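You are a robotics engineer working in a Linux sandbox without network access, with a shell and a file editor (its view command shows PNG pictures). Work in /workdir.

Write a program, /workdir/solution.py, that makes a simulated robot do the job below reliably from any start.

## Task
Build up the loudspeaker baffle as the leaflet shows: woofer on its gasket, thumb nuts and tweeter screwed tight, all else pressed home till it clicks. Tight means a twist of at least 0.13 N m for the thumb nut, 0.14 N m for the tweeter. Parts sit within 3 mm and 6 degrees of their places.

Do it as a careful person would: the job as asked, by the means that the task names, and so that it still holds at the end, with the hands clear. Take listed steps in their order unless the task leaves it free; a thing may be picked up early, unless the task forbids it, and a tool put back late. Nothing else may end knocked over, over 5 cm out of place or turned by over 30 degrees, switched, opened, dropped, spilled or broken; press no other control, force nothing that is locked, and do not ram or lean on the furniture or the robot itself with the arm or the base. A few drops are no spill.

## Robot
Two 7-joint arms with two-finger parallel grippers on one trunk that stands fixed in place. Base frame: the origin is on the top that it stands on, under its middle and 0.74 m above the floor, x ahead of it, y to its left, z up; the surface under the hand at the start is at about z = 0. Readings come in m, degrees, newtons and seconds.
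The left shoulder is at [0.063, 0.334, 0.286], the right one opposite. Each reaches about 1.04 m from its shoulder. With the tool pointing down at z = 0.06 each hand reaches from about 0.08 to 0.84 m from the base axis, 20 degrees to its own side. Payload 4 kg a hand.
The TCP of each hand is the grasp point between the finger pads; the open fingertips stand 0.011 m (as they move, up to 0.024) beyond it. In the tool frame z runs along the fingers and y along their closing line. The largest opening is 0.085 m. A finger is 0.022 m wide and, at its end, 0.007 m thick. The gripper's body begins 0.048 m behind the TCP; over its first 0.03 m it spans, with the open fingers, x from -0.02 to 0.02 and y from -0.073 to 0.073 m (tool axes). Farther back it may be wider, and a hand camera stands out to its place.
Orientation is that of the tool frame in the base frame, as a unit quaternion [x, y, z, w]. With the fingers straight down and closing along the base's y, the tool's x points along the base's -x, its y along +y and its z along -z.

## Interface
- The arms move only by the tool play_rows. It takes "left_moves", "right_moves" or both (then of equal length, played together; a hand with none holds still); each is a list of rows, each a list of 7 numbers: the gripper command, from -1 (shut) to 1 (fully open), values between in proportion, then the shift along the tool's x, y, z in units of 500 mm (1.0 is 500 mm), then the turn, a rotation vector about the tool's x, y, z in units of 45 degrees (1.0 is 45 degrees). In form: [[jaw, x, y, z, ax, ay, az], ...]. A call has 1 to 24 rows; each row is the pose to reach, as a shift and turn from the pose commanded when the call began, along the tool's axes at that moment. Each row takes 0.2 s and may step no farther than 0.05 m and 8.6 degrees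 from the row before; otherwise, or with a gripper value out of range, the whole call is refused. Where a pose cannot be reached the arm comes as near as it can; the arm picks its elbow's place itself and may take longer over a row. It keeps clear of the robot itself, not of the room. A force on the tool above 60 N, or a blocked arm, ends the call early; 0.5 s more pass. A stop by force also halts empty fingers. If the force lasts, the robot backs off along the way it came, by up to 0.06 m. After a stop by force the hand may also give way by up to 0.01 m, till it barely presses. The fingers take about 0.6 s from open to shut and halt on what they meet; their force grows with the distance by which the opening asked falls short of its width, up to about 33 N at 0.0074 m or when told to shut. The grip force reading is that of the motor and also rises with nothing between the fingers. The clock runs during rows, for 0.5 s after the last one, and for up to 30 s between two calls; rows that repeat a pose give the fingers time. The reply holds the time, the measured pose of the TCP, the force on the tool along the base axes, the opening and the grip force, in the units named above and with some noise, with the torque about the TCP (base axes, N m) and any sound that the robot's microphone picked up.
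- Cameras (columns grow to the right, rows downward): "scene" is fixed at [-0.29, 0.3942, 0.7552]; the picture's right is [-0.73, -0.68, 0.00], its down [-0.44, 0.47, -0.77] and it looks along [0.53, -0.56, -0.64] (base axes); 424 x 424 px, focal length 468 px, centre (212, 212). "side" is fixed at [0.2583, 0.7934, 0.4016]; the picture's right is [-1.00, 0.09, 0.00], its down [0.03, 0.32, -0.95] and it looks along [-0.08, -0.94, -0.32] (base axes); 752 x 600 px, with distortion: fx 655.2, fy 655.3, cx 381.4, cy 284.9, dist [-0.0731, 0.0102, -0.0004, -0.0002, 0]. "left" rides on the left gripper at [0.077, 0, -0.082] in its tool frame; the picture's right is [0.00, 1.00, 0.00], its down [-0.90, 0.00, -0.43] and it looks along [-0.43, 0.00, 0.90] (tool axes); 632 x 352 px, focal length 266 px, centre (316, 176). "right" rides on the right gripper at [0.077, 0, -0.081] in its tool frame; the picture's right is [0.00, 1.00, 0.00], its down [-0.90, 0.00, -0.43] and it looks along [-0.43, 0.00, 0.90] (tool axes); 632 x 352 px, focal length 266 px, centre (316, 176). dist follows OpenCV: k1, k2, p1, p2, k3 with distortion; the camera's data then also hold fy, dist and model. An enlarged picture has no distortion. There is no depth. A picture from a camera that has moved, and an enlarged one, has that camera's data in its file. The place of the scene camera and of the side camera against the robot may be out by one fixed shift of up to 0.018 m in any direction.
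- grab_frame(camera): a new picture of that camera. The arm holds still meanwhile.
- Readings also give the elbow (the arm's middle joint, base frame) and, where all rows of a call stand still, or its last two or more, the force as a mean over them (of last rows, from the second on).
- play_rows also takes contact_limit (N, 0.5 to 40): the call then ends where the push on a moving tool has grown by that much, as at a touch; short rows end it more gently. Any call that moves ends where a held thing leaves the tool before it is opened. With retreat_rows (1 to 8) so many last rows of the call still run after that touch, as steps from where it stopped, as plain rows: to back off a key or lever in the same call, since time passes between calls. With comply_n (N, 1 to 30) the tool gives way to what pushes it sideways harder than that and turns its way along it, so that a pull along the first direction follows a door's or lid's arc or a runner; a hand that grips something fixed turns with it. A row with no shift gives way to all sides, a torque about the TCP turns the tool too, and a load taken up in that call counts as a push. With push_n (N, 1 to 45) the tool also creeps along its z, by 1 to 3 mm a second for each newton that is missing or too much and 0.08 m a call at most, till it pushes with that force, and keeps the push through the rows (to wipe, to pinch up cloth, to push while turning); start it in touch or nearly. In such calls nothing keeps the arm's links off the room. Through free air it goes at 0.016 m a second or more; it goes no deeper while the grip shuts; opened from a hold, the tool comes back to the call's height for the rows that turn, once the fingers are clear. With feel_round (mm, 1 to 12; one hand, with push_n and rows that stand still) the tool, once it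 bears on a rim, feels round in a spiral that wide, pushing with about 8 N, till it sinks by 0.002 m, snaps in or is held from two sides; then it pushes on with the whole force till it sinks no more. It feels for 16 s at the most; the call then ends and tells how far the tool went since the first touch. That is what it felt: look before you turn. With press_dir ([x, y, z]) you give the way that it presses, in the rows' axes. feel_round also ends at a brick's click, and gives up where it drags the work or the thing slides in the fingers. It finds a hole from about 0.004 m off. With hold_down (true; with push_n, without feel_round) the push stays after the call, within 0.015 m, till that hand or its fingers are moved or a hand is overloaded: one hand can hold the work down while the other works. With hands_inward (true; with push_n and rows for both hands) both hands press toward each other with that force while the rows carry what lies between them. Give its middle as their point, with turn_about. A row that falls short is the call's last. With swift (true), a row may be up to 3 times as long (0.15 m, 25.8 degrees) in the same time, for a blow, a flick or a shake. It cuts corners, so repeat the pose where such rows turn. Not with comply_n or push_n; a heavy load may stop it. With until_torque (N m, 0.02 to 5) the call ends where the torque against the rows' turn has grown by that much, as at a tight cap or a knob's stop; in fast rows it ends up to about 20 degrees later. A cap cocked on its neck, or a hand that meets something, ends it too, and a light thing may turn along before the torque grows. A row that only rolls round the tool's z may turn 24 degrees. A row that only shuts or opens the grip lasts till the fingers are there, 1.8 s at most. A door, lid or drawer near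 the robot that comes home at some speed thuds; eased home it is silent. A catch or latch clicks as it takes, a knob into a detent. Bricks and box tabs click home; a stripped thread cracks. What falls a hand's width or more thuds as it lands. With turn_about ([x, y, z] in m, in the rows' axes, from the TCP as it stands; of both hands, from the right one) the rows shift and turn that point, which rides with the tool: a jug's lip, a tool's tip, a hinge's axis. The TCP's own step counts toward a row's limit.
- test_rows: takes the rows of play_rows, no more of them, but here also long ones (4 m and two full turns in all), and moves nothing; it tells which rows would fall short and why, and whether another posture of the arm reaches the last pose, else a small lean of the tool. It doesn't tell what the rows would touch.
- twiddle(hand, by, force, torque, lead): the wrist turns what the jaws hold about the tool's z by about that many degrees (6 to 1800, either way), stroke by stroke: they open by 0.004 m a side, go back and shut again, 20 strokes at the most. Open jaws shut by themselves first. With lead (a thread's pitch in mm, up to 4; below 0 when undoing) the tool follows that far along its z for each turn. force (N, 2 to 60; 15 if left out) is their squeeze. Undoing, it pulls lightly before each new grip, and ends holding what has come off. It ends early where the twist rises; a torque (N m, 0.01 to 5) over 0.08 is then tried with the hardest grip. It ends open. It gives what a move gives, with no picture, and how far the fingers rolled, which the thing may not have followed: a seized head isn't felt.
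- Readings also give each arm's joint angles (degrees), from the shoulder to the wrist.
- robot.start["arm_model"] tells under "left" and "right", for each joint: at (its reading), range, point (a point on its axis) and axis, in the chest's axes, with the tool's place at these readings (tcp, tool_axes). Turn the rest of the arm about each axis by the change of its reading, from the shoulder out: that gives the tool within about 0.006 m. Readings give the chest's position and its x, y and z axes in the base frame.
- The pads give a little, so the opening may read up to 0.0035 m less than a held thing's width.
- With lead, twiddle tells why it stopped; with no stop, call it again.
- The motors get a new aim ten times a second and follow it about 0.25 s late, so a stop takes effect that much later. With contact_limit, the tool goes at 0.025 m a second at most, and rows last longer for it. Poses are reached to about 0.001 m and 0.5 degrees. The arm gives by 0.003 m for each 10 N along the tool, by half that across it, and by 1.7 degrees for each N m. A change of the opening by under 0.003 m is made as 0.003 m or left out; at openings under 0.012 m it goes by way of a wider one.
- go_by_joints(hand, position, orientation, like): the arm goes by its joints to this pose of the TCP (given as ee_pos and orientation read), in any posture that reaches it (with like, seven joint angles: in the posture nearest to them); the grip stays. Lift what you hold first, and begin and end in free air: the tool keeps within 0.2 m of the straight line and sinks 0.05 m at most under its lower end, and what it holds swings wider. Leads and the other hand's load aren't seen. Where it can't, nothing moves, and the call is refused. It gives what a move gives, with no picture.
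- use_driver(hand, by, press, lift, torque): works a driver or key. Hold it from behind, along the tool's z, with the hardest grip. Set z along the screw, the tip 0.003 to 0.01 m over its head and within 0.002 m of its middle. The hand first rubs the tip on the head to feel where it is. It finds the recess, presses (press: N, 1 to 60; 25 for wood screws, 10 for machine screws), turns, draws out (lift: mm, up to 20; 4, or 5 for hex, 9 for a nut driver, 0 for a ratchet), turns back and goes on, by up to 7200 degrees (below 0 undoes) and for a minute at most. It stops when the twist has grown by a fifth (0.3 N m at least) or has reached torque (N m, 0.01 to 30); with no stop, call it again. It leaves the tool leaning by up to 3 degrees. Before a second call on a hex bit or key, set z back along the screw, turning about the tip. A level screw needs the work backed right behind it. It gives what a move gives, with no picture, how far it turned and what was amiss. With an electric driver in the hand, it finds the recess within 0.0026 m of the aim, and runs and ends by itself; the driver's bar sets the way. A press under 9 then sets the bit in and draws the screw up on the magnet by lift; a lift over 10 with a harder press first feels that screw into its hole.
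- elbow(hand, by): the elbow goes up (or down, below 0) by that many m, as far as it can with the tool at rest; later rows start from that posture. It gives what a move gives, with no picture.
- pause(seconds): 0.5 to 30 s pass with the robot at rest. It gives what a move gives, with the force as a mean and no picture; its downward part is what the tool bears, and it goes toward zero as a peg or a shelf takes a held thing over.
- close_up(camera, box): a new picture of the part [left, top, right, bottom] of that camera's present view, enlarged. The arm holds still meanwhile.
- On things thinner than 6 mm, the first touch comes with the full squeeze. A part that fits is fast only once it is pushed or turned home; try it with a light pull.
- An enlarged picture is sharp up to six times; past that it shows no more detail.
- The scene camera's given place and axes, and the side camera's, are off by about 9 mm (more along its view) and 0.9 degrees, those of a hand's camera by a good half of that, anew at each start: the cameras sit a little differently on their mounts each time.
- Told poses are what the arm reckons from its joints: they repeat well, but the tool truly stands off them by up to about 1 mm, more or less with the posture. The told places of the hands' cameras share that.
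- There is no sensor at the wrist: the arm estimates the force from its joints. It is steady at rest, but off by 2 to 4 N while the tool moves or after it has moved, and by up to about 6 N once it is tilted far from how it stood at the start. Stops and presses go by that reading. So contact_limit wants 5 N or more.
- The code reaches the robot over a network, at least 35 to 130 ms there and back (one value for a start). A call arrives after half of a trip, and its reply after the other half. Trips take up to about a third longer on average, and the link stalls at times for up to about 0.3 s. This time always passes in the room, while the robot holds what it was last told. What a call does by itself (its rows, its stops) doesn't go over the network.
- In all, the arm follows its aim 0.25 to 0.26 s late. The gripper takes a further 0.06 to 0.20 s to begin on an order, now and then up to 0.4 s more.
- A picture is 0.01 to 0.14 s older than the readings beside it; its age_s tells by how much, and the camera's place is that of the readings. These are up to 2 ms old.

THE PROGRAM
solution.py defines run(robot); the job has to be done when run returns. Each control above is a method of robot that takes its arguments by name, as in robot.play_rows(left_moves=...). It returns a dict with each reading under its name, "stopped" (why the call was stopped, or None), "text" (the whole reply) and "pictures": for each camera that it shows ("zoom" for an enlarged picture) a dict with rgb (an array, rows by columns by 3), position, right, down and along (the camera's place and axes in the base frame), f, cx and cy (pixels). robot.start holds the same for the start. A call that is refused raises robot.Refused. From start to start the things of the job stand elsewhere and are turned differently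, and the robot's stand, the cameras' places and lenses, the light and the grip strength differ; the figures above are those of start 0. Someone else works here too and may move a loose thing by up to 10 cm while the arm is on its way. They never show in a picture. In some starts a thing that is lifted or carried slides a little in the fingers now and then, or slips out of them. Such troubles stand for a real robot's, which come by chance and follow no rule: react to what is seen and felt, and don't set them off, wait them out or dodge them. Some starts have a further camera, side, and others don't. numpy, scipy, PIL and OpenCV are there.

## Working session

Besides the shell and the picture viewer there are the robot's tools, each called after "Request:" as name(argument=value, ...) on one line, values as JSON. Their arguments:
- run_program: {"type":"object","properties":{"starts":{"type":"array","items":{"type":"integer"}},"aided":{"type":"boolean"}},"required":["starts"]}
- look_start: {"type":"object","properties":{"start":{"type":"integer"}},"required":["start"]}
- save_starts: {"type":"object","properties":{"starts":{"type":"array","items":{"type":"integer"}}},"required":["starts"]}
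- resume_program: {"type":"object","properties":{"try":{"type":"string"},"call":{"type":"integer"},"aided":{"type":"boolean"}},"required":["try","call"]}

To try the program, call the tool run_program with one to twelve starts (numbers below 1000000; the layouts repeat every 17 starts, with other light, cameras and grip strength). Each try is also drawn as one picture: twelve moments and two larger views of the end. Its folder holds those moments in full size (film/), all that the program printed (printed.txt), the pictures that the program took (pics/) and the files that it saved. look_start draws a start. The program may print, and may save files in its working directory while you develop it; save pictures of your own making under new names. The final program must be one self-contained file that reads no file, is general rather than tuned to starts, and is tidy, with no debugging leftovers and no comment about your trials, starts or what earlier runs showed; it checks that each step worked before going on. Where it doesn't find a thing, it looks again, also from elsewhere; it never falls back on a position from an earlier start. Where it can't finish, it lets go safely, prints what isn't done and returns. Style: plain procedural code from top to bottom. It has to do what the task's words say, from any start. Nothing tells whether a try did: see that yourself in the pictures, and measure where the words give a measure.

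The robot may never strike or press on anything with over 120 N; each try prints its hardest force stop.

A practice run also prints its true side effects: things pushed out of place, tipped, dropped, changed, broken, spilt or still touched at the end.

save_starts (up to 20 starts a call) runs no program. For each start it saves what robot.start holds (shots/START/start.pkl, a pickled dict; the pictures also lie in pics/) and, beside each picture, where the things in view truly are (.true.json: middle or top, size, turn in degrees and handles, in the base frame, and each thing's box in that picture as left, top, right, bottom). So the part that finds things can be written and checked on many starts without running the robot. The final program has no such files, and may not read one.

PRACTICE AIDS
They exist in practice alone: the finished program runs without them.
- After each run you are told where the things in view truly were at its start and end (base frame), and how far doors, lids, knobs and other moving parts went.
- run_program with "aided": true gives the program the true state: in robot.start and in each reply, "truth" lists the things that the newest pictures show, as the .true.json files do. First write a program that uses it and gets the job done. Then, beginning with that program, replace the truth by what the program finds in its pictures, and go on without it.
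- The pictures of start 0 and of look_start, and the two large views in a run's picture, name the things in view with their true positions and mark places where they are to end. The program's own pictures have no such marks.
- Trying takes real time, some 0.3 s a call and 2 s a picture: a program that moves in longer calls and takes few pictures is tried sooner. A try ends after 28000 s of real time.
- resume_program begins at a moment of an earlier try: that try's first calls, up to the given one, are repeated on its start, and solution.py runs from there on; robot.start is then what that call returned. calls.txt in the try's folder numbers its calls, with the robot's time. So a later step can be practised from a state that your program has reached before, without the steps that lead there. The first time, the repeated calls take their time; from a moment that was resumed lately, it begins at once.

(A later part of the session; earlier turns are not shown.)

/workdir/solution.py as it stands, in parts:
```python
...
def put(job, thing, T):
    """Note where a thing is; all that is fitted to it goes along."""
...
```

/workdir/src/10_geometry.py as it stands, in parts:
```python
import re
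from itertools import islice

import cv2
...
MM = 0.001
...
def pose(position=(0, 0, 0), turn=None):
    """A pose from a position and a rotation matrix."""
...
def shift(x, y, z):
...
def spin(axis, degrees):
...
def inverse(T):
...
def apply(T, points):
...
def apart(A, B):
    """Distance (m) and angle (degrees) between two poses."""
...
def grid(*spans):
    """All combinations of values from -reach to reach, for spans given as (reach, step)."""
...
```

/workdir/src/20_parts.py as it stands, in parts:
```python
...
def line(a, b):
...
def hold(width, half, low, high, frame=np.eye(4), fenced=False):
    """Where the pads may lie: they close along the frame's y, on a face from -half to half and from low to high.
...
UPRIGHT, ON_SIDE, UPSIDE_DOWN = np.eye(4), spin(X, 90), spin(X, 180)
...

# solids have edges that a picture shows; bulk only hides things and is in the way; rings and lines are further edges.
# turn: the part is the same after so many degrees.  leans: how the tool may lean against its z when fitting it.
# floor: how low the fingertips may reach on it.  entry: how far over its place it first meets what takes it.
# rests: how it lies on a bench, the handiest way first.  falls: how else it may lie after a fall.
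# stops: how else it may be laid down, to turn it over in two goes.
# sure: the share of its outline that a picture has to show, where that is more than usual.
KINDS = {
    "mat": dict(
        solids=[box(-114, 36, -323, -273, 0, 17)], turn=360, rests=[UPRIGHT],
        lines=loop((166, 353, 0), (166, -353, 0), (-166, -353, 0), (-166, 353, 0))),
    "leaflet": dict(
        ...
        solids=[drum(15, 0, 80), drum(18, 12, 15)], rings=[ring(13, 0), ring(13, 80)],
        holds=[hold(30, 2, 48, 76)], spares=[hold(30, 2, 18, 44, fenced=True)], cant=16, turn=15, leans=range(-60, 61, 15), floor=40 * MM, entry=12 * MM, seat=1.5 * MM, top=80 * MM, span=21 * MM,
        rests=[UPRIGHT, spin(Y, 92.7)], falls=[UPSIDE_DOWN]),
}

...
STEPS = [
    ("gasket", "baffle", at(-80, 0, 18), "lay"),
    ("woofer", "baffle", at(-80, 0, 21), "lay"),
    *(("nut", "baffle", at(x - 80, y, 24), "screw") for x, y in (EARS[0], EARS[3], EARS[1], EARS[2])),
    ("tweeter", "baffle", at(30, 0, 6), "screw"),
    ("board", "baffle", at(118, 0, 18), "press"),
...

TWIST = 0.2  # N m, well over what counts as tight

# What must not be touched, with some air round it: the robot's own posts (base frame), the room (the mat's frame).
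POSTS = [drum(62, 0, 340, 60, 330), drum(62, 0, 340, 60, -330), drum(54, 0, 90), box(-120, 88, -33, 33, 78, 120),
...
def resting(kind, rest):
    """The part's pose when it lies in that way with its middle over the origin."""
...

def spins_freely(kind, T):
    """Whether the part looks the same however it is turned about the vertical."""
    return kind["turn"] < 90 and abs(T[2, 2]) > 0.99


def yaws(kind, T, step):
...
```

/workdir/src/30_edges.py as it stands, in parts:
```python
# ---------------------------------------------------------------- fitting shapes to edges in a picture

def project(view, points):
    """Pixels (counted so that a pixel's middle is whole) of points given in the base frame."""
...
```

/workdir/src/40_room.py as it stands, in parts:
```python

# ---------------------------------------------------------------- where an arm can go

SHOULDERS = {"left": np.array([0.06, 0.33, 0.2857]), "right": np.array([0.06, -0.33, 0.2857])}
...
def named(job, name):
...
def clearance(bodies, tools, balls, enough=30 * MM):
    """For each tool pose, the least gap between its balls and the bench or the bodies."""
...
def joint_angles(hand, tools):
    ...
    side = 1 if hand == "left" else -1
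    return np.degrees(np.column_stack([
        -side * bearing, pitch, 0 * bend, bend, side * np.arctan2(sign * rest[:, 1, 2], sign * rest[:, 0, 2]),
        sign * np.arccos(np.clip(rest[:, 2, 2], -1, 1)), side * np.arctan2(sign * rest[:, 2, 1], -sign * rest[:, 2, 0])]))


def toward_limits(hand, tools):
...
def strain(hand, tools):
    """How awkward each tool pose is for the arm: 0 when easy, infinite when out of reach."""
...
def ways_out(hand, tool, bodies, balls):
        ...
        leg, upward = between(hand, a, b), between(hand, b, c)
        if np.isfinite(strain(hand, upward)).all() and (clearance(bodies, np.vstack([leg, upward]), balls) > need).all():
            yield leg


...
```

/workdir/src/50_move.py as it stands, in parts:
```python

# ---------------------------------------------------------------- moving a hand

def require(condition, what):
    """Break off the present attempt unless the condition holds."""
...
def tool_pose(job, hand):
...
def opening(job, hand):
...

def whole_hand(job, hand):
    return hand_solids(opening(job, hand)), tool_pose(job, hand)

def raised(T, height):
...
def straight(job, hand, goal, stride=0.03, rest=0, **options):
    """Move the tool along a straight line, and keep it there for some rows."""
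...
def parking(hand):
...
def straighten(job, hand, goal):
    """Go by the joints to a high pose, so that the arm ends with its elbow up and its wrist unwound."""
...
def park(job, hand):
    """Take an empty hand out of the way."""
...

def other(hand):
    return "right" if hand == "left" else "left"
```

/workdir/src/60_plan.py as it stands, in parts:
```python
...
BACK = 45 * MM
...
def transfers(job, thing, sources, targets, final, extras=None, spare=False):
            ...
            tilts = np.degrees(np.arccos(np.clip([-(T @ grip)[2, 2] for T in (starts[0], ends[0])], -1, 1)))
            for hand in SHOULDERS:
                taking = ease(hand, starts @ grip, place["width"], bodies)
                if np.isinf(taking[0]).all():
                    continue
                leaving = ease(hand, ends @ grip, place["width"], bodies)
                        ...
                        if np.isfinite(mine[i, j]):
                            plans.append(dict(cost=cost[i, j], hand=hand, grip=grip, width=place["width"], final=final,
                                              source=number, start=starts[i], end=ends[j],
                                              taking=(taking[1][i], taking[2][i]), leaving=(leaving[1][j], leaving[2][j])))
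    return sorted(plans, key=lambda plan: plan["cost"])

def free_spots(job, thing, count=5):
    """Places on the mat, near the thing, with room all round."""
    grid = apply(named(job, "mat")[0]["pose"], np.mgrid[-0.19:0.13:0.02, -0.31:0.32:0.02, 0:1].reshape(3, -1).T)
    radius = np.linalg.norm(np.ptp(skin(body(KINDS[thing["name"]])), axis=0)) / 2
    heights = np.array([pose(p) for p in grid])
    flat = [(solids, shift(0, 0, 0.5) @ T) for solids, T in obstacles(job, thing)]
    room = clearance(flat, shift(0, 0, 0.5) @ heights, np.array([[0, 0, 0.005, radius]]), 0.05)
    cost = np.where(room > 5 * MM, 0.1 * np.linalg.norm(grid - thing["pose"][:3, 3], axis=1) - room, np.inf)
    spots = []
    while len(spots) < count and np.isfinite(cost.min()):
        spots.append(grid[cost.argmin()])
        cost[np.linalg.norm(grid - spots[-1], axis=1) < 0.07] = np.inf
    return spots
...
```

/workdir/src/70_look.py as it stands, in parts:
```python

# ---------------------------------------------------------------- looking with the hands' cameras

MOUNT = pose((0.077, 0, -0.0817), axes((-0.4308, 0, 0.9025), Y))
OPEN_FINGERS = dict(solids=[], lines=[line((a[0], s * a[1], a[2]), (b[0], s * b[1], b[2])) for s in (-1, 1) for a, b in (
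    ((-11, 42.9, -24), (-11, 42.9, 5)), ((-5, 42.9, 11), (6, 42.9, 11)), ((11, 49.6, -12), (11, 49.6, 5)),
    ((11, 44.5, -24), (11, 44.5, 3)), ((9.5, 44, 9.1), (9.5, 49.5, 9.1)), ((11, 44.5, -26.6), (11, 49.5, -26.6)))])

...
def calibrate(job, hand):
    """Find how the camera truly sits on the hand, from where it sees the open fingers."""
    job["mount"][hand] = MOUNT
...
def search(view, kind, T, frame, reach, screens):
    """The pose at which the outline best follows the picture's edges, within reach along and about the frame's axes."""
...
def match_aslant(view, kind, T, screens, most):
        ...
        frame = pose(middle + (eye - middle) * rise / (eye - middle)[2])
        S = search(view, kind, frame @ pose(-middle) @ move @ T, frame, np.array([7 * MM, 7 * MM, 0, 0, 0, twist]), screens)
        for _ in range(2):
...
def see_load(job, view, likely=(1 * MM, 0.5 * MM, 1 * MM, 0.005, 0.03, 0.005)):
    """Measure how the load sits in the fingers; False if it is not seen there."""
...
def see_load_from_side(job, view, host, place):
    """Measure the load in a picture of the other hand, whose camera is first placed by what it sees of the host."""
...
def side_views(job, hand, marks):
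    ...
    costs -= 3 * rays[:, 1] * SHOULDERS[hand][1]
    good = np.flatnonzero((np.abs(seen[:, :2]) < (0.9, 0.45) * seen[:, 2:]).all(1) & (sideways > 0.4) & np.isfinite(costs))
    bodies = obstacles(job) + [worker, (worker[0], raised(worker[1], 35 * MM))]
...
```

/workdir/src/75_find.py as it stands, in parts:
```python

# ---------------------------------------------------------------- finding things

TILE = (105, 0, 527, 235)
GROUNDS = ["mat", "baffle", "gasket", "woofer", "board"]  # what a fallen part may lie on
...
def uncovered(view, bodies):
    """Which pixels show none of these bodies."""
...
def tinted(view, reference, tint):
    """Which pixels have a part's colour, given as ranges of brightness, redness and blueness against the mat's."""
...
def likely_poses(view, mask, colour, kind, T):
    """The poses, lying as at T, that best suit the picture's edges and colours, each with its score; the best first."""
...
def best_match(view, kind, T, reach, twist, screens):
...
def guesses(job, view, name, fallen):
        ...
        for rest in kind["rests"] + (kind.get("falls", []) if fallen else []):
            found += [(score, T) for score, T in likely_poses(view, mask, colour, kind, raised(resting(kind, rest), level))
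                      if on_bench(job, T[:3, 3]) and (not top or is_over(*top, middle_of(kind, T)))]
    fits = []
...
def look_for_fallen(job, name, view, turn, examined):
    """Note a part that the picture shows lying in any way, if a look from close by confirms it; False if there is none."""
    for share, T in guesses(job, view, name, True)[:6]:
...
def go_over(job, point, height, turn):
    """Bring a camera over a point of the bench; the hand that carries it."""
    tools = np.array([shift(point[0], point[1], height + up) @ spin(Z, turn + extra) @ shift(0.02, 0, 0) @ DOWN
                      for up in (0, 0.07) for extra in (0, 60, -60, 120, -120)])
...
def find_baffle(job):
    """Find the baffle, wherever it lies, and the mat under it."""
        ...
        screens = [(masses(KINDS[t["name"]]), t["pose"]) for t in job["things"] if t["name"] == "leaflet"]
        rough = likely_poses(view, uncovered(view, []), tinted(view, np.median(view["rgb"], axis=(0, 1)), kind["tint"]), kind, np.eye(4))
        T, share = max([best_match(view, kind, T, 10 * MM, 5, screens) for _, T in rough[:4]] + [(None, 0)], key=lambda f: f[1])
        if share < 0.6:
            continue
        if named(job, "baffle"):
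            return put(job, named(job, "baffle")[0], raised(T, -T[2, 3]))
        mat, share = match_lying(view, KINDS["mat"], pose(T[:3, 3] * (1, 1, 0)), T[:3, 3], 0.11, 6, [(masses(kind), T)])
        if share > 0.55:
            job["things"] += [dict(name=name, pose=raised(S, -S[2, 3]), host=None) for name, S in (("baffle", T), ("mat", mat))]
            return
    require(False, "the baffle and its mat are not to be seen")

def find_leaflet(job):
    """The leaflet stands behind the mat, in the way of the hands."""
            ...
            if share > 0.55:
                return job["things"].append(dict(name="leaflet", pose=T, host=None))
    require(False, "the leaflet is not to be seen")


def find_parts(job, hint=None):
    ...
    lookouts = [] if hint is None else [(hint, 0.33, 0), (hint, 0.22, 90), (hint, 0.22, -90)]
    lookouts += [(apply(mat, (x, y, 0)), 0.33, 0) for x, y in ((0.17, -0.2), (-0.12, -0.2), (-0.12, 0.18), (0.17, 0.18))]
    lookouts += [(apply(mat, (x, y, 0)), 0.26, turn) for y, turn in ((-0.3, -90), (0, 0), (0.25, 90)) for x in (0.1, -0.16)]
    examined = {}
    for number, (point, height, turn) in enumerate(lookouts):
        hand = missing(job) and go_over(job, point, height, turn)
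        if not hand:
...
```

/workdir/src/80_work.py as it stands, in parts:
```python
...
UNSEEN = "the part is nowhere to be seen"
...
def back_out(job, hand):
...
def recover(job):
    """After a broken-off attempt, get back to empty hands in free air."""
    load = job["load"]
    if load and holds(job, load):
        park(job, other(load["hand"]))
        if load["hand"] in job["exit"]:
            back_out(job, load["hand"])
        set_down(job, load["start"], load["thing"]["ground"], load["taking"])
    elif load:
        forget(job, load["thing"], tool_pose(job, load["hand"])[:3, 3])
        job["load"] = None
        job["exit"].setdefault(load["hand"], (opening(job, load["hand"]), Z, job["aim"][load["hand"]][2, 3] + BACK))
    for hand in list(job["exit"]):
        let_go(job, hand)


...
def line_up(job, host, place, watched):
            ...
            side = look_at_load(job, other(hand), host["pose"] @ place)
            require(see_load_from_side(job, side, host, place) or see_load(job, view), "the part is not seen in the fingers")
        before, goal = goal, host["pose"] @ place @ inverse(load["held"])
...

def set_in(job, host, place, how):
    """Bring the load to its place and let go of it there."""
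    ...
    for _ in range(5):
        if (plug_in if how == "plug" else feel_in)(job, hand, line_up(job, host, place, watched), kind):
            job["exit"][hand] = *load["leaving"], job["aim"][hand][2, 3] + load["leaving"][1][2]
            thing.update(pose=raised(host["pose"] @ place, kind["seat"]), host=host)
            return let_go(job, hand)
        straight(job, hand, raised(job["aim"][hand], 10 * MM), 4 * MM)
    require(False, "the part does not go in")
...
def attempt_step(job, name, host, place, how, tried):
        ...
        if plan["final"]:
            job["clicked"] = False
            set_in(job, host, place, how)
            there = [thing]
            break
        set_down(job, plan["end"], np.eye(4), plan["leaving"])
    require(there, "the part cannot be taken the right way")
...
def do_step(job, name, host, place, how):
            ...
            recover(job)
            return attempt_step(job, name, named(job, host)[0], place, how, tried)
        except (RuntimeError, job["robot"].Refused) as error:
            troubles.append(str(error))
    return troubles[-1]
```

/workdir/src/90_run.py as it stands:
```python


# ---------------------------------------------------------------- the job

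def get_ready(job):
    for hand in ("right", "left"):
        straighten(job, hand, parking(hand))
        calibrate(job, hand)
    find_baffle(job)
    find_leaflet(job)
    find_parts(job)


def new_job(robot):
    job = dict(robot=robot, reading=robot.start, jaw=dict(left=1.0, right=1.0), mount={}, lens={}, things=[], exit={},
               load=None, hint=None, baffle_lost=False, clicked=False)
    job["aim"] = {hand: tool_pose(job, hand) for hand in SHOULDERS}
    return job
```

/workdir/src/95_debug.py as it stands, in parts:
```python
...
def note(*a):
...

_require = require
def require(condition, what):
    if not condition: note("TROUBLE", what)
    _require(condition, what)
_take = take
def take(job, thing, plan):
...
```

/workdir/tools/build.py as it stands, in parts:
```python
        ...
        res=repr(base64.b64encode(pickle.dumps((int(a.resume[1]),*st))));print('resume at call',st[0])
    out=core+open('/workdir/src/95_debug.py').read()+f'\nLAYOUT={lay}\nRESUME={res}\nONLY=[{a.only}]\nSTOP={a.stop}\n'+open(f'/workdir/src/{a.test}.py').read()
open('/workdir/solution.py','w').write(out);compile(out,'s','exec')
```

```bash
cd /workdir; cp -r src src_bak_1545; python - <<'E'
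import re
def sub(f,a,b,n=1):
    s=open('src/'+f).read(); assert s.count(a)==n,(f,a,s.count(a)); open('src/'+f,'w').write(s.replace(a,b))
# header
sub('10_geometry.py','import re\nfrom itertools','''"""Build up the loudspeaker baffle as its leaflet shows.

Every thing is known by its shape and is found by fitting that shape to the edges in the hands' pictures.
Each part is taken, lined up over its place by sight, felt in, and then screwed tight or pressed till it clicks.
All that is known of the robot and the room is kept in one dict, the job.
"""
import re
from itertools''')
sub('20_parts.py','''spares=[hold(30, 2, 18, 44, fenced=True)], cant=16, turn=15, leans=range(-60, 61, 15), floor=40 * MM, entry=12 * MM, seat=1.5 * MM, top=80 * MM, span=21 * MM,
        rests=''','''spares=[hold(30, 2, 18, 44, fenced=True)], cant=16,
        turn=15, leans=range(-60, 61, 15), floor=40 * MM, entry=12 * MM, seat=1.5 * MM, top=80 * MM, span=21 * MM,
        rests=''')
sub('20_parts.py','''# solids have edges that a picture shows; bulk only hides things and is in the way; rings and lines are further edges.
# turn: the part is the same after so many degrees.  leans: how the tool may lean against its z when fitting it.
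# floor: how low the fingertips may reach on it.  entry: how far over its place it first meets what takes it.
# rests: how it lies on a bench, the handiest way first.  falls: how else it may lie after a fall.
# stops: how else it may be laid down, to turn it over in two goes.
# sure: the share of its outline that a picture has to show, where that is more than usual.
''','''# solids have edges that a picture shows; bulk only hides things and is in the way; rings and lines are further edges.
# tint: its colour.  sure: the share of its outline that a picture has to show, where that is more than usual.
# holds: where it is taken.  spares: further holds, only to lay it elsewhere, closing up to cant degrees off level.
# turn: the part is the same after so many degrees.  leans: how the tool may lean against its z when fitting it.
# floor: how low the fingertips may reach on it.  top, span: where they press on it, and how far apart.
# entry: how far over its place it first meets what takes it.  seat: how far over it it stands till it is made fast.
# pitch: its thread, in mm.  nip: the last turn of the fingers once it is down, in degrees.
# rests: how it lies on a bench, the handiest way first.  falls: how else it may lie after a fall.
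# stops: how else it may be laid down, to turn it over in two goes.
''')
sub('20_parts.py',' @ rest\n\n\n\ndef spins',' @ rest\n\n\ndef spins')
sub('20_parts.py','''TWIST = 0.2  # N m, well over what counts as tight
''','''TWIST = 0.2  # N m, well over what counts as tight
PATIENCE = 900  # s, after which a step is given up
''')
sub('30_edges.py','# ---------------------------------------------------------------- fitting shapes','\n\n# ---------------------------------------------------------------- fitting shapes')
sub('40_room.py','''    return np.degrees(np.column_stack([
        -side * bearing, pitch, 0 * bend, bend, side * np.arctan2(sign * rest[:, 1, 2], sign * rest[:, 0, 2]),
        sign * np.arccos(np.clip(rest[:, 2, 2], -1, 1)), side * np.arctan2(sign * rest[:, 2, 1], -sign * rest[:, 2, 0])]))''','''    return np.degrees(np.column_stack([
        -side * bearing, pitch, 0 * bend, bend,
        side * np.arctan2(sign * rest[:, 1, 2], sign * rest[:, 0, 2]),
        sign * np.arccos(np.clip(rest[:, 2, 2], -1, 1)),
        side * np.arctan2(sign * rest[:, 2, 1], -sign * rest[:, 2, 0])]))''')
sub('40_room.py','''        if np.isfinite(strain(hand, upward)).all() and (clearance(bodies, np.vstack([leg, upward]), balls) > need).all():''','''        if strain(hand, upward).max() < np.inf and clearance(bodies, np.vstack([leg, upward]), balls).min() > need:''')
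sub('40_room.py','\n# ---------------------------------------------------------------- where an arm','\n# ---------------------------------------------------------------- where an arm')
sub('50_move.py','\n# ---------------------------------------------------------------- moving a hand','\n\n# ---------------------------------------------------------------- moving a hand')
sub('50_move.py','''def other(hand):''','''def park_both(job):
    """Take both hands out of the way, as far as they can go; one may be hemmed in till the other has gone."""
    for hand in ("left", "right", "left"):
        with suppress(RuntimeError, job["robot"].Refused):
            park(job, hand)


def other(hand):''')
sub('10_geometry.py','import re\nfrom itertools','import re\nfrom contextlib import suppress\nfrom itertools')
sub('50_move.py','''def whole_hand(job, hand):''','''def in_time(job):
    return job["reading"]["time_s"] < job["begun"] + PATIENCE


def whole_hand(job, hand):''')
sub('60_plan.py','''                            plans.append(dict(cost=cost[i, j], hand=hand, grip=grip, width=place["width"], final=final,
                                              source=number, start=starts[i], end=ends[j],
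                                              taking=(taking[1][i], taking[2][i]), leaving=(leaving[1][j], leaving[2][j])))''','''                            plans.append(dict(
                                cost=cost[i, j], hand=hand, grip=grip, width=place["width"], final=final,
                                source=number, start=starts[i], end=ends[j],
                                taking=(taking[1][i], taking[2][i]), leaving=(leaving[1][j], leaving[2][j])))''')
sub('60_plan.py','''    grid = apply(named(job, "mat")[0]["pose"], np.mgrid''','''    places = apply(named(job, "mat")[0]["pose"], np.mgrid''')
sub('60_plan.py','for p in grid])','for p in places])')
sub('60_plan.py','np.linalg.norm(grid - thing','np.linalg.norm(places - thing')
sub('60_plan.py','spots.append(grid[cost','spots.append(places[cost')
sub('60_plan.py','np.linalg.norm(grid - spots','np.linalg.norm(places - spots')
sub('60_plan.py','''        for hand in SHOULDERS:
            park(job, hand)
''','',0)
sub('70_look.py','''OPEN_FINGERS = dict(solids=[], lines=[line((a[0], s * a[1], a[2]), (b[0], s * b[1], b[2])) for s in (-1, 1) for a, b in (
    ((-11, 42.9, -24), (-11, 42.9, 5)), ((-5, 42.9, 11), (6, 42.9, 11)), ((11, 49.6, -12), (11, 49.6, 5)),
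    ((11, 44.5, -24), (11, 44.5, 3)), ((9.5, 44, 9.1), (9.5, 49.5, 9.1)), ((11, 44.5, -26.6), (11, 49.5, -26.6)))])''','''FINGER_EDGES = np.array([
    ((-11, 42.9, -24), (-11, 42.9, 5)), ((-5, 42.9, 11), (6, 42.9, 11)), ((11, 49.6, -12), (11, 49.6, 5)),
    ((11, 44.5, -24), (11, 44.5, 3)), ((9.5, 44, 9.1), (9.5, 49.5, 9.1)), ((11, 44.5, -26.6), (11, 49.5, -26.6))])
OPEN_FINGERS = dict(solids=[], lines=[line(*edge) for side in (-1, 1) for edge in FINGER_EDGES * (1, side, 1)])''')
sub('70_look.py','''        S = search(view, kind, frame @ pose(-middle) @ move @ T, frame, np.array([7 * MM, 7 * MM, 0, 0, 0, twist]), screens)''','''        S = frame @ pose(-middle) @ move @ T
        S = search(view, kind, S, frame, np.array([7 * MM, 7 * MM, 0, 0, 0, twist]), screens)''')
sub('70_look.py','''    good = np.flatnonzero((np.abs(seen[:, :2]) < (0.9, 0.45) * seen[:, 2:]).all(1) & (sideways > 0.4) & np.isfinite(costs))''','''    in_view = (np.abs(seen[:, :2]) < (0.9, 0.45) * seen[:, 2:]).all(1)
    good = np.flatnonzero(in_view & (sideways > 0.4) & np.isfinite(costs))''')
sub('70_look.py','''from where it sees the open fingers."""''','''from where it sees the open fingers; False if it does not."""''')
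sub('70_look.py','\n# ---------------------------------------------------------------- looking','\n\n# ---------------------------------------------------------------- looking')
sub('75_find.py','\n# ---------------------------------------------------------------- finding things','\n\n# ---------------------------------------------------------------- finding things')
sub('75_find.py','''            found += [(score, T) for score, T in likely_poses(view, mask, colour, kind, raised(resting(kind, rest), level))
                      if''','''            lying = raised(resting(kind, rest), level)
            found += [(score, T) for score, T in likely_poses(view, mask, colour, kind, lying)
                      if''')
sub('75_find.py','''    """Note a part that the picture shows lying in any way, if a look from close by confirms it; False if there is none."""''','''    """Note a part that the picture shows lying anyhow, if a look from close by confirms it; False if there is none."""''')
sub('75_find.py','''        rough = likely_poses(view, uncovered(view, []), tinted(view, np.median(view["rgb"], axis=(0, 1)), kind["tint"]), kind, np.eye(4))
        T, share = max([best_match(view, kind, T, 10 * MM, 5, screens) for _, T in rough[:4]] + [(None, 0)], key=lambda f: f[1])
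''','''        colour = tinted(view, np.median(view["rgb"], axis=(0, 1)), kind["tint"])
        rough = likely_poses(view, uncovered(view, []), colour, kind, np.eye(4))
        fits = [best_match(view, kind, T, 10 * MM, 5, screens) for _, T in rough[:4]]
        T, share = max(fits, key=lambda fit: fit[1], default=(None, 0))
''')
sub('75_find.py','''            job["things"] += [dict(name=name, pose=raised(S, -S[2, 3]), host=None) for name, S in (("baffle", T), ("mat", mat))]
''','''            job["things"] += [dict(name=name, pose=raised(S, -S[2, 3]), host=None)
                              for name, S in (("baffle", T), ("mat", mat))]
''')
sub('75_find.py','''    lookouts += [(apply(mat, (x, y, 0)), 0.33, 0) for x, y in ((0.17, -0.2), (-0.12, -0.2), (-0.12, 0.18), (0.17, 0.18))]
    lookouts += [(apply(mat, (x, y, 0)), 0.26, turn) for y, turn in ((-0.3, -90), (0, 0), (0.25, 90)) for x in (0.1, -0.16)]
''','''    lookouts += [(apply(mat, (x, y, 0)), 0.33, 0)
                 for x, y in ((0.17, -0.2), (-0.12, -0.2), (-0.12, 0.18), (0.17, 0.18))]
    lookouts += [(apply(mat, (x, y, 0)), 0.26, turn)
                 for y, turn in ((-0.3, -90), (0, 0), (0.25, 90)) for x in (0.1, -0.16)]
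''')
sub('75_find.py','''    """Bring a camera over a point of the bench; the hand that carries it."""
''','''    """Bring a camera over a point of the bench; the hand that carries it, or None."""
    require(in_time(job), "the search takes too long")
''')
sub('80_work.py','''            require(see_load_from_side(job, side, host, place) or see_load(job, view), "the part is not seen in the fingers")''','''            seen = see_load_from_side(job, side, host, place) or see_load(job, view)
            require(seen, "the part is not seen in the fingers")''')
sub('80_work.py','''        for hand in SHOULDERS:
            park(job, hand)
    forget(job, loose[-1], loose[-1]["pose"][:3, 3])
    require(False, "no way to take the " + name)''','''        park_both(job)
    forget(job, loose[-1], loose[-1]["pose"][:3, 3])
    raise RuntimeError("no way to take the " + name)''')
sub('80_work.py','''    """After a broken-off attempt, get back to empty hands in free air."""
    load = job["load"]
    if load and holds(job, load):
        park(job, other(load["hand"]))
        if load["hand"] in job["exit"]:
            back_out(job, load["hand"])
        set_down(job, load["start"], load["thing"]["ground"], load["taking"])
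    elif load:
        forget(job, load["thing"], tool_pose(job, load["hand"])[:3, 3])
        job["load"] = None
        job["exit"].setdefault(load["hand"], (opening(job, load["hand"]), Z, job["aim"][load["hand"]][2, 3] + BACK))
    for hand in list(job["exit"]):
        let_go(job, hand)
''','''    """After a broken-off attempt, get back to empty hands out of the way.

    A load goes back to where it came from; if that has failed once, it is laid down where the hand is.
    """
    load = job["load"]
    hand = load and load["hand"]
    if load and holds(job, load) and not load.get("returning"):
        load["returning"] = True
        park(job, other(hand))
        if hand in job["exit"]:
            back_out(job, hand)
        set_down(job, load["start"], load["thing"]["ground"], load["taking"])
    elif load:
        if holds(job, load):
            straight(job, hand, raised(job["aim"][hand], -job["aim"][hand][2, 3]), 4 * MM, contact_limit=5)
        gap = load["taking"][0] if holds(job, load) else opening(job, hand)
        job["exit"].setdefault(hand, (gap, Z, job["aim"][hand][2, 3] + BACK))
        forget(job, load["thing"], tool_pose(job, hand)[:3, 3])
        job["load"] = None
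    for hand in list(job["exit"]):
        let_go(job, hand)
    park_both(job)
''')
sub('80_work.py','''def set_in(job, host, place, how):''','''def check_thread(job, goal, kind):
    """A threaded part that slides right down to its seat is upside down, and has to be turned over first."""
    load = job["load"]
    if tool_pose(job, load["hand"])[2, 3] - goal[2, 3] < kind["seat"] / 2:
        flip = shift(0, 0, kind["top"]) @ UPSIDE_DOWN
        load.update(held=load["held"] @ flip, grip=inverse(flip) @ load["grip"], start=load["start"] @ flip)
        load["thing"]["fallen"] = True
        raise RuntimeError("the part is upside down")


def set_in(job, host, place, how):''')
sub('80_work.py','''        if (plug_in if how == "plug" else feel_in)(job, hand, line_up(job, host, place, watched), kind):
''','''        goal = line_up(job, host, place, watched)
        if (plug_in if how == "plug" else feel_in)(job, hand, goal, kind):
            if how == "screw":
                check_thread(job, goal, kind)
''')
sub('80_work.py','''    job["clicked"] = False
    while len(troubles) < 9 and troubles.count(UNSEEN) < 2:
        try:
            recover(job)
''','''    job.update(clicked=False, begun=job["reading"]["time_s"])
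    while len(troubles) < 9 and troubles.count(UNSEEN) < 2 and in_time(job):
        try:
            if troubles:
                recover(job)
''')
for f in ('75_find.py','80_work.py'):
    s=open('src/'+f).read(); s=re.sub(r'require\(False, (.*)\)\n',r'raise RuntimeError(\1)\n',s); open('src/'+f,'w').write(s)
open('src/90_run.py','w').write('''

# ---------------------------------------------------------------- the job

def new_job(robot):
    job = dict(robot=robot, reading=robot.start, begun=robot.start["time_s"], jaw=dict(left=1.0, right=1.0), mount={},
               lens={}, things=[], exit={}, load=None, hint=None, baffle_lost=False, clicked=False)
    job["aim"] = {hand: tool_pose(job, hand) for hand in SHOULDERS}
    return job


def get_ready(job):
    """Calibrate the hands' cameras and find all things; None then, else what stood in the way."""
    try:
        for hand in ("right", "left"):
            for turn in (0, 20, -20):
                straighten(job, hand, parking(hand) @ spin(Z, turn))
                if calibrate(job, hand):
                    break
            else:
                return "the " + hand + " camera does not show its fingers"
        find_baffle(job)
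        find_leaflet(job)
        return find_parts(job)
    except (RuntimeError, job["robot"].Refused) as error:
        return str(error)


def run(robot):
    job = new_job(robot)
    to_do = list(STEPS)
    trouble = get_ready(job)
    while to_do and not trouble:
        trouble = do_step(job, *to_do[0])
        if not trouble:
            print("fitted:", to_do.pop(0)[0])
    for _ in range(3):
        with suppress(RuntimeError, robot.Refused):
            recover(job)
    if trouble:
        print("not done:", ", ".join(step[0] for step in to_do), "-", trouble)
''')
open('src/99_test.py','w').write('''
T0 = time.time()
_in_time = in_time
def in_time(job): return _in_time(job) and time.time() - T0 < 6300
_do_step = do_step
def do_step(job, *step):
    k = next(k for k, s in enumerate(STEPS) if s[2] is step[2])
    checkpoint(job, k); note("=== STEP", k, step[0], "real %.0f" % (time.time() - T0))
    try: trouble = _do_step(job, *step)
    except Exception: note(traceback.format_exc()); print("crash", k); trouble = "crash"
    if trouble: note("FAILED", trouble)
    if trouble or k == 14: checkpoint(job, 99)
    return trouble
_attempt = attempt_step
def attempt_step(*a):
    try: return _attempt(*a)
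    except RuntimeError as e: note("TROUBLE", e); raise
_recover = recover
def recover(*a):
    try: return _recover(*a)
    except RuntimeError as e: note("TROUBLE in recover", e); raise
_print = print
def print(*a, **k):
    if a[:1] != ("fitted:",): _print(*a, **k)
''')
sub('95_debug.py','''_require = require
def require(condition, what):
    if not condition: note("TROUBLE", what)
    _require(condition, what)
''','')
E
python tools/build.py --final; python -m pyflakes solution.py 2>&1 | head; awk 'length>120{print FNR": "length}' solution.py; grep -n "require(False" solution.py; grep -n -B3 -A1 "^# ------" solution.py | grep -c "^[0-9]*-$"; wc solution.py
```

```text
python3.13: No module named pyflakes
38
 1959 12864 95282 solution.py
```

```bash
cd /workdir; python - <<'E'
def sub(f,a,b,n=1):
    s=open('src/'+f).read(); assert s.count(a)==n,(f,a,s.count(a)); open('src/'+f,'w').write(s.replace(a,b))
sub('90_run.py','''        return find_parts(job)
    except (RuntimeError, job["robot"].Refused) as error:
        return str(error)
''','''        find_parts(job)
    except (RuntimeError, job["robot"].Refused) as error:
        return str(error)
    return None
''')
sub('80_work.py','''            return attempt_step(job, name, named(job, host)[0], place, how, tried)
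''','''            attempt_step(job, name, named(job, host)[0], place, how, tried)
            return None
''')
sub('80_work.py','''            return let_go(job, hand)
''','''            let_go(job, hand)
            return
''')
sub('75_find.py','''            return put(job, named(job, "baffle")[0], raised(T, -T[2, 3]))
''','''            put(job, named(job, "baffle")[0], raised(T, -T[2, 3]))
            return
''')
sub('75_find.py','''                return job["things"].append(dict(name="leaflet", pose=T, host=None))
''','''                job["things"].append(dict(name="leaflet", pose=T, host=None))
                return
''')
E
cat > tools/lint.py <<'E'
import ast,builtins,symtable,re
src=open('/workdir/solution.py').read();t=symtable.symtable(src,'s','exec')
top={s.get_name() for s in t.get_symbols() if s.is_assigned() or s.is_imported() or s.is_namespace()}
used=set()
def walk(x):
    for s in x.get_symbols():
        if s.is_referenced() and (s.is_global() or x is t):
            used.add(s.get_name())
            if s.get_name() not in top and not hasattr(builtins,s.get_name()): print('undefined',s.get_name(),x.get_name())
    for c in x.get_children(): walk(c)
walk(t);print('unused',top-used)
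for n in ast.walk(ast.parse(src)):
    if isinstance(n,ast.FunctionDef):
        names=[m for m in ast.walk(n) if isinstance(m,ast.Name)]
        ld={m.id for m in names if isinstance(m.ctx,ast.Load)}
        u={m.id for m in names if isinstance(m.ctx,ast.Store)}|{a.arg for a in n.args.args}
        if u-ld-{'_'}: print('unused local',n.name,u-ld-{'_'})
print('long',[i+1 for i,l in enumerate(src.split('\n')) if len(l)>120])
print('blank',[src[:m.start()].count('\n') for m in re.finditer(r'\n\n\n\n|[^\n]\n\n?(def |# -----)',src) if not src[:m.start()+1].endswith('-') and '# ----' not in src[:m.start()+1].split('\n')[-1]])
E
python tools/build.py --final; python tools/lint.py; python tools/build.py --stop; python - <<'E'
exec(open('/workdir/solution.py').read()); print('ok', len(OPEN_FINGERS['lines']), OPEN_FINGERS['lines'][0])
E
```

```text
unused {'FINGER_EDGES', 'run'}
long []
blank [457, 961]
ok 12 (array([-0.011 , -0.0429, -0.024 ]), array([-0.011 , -0.0429,  0.005 ]))
```

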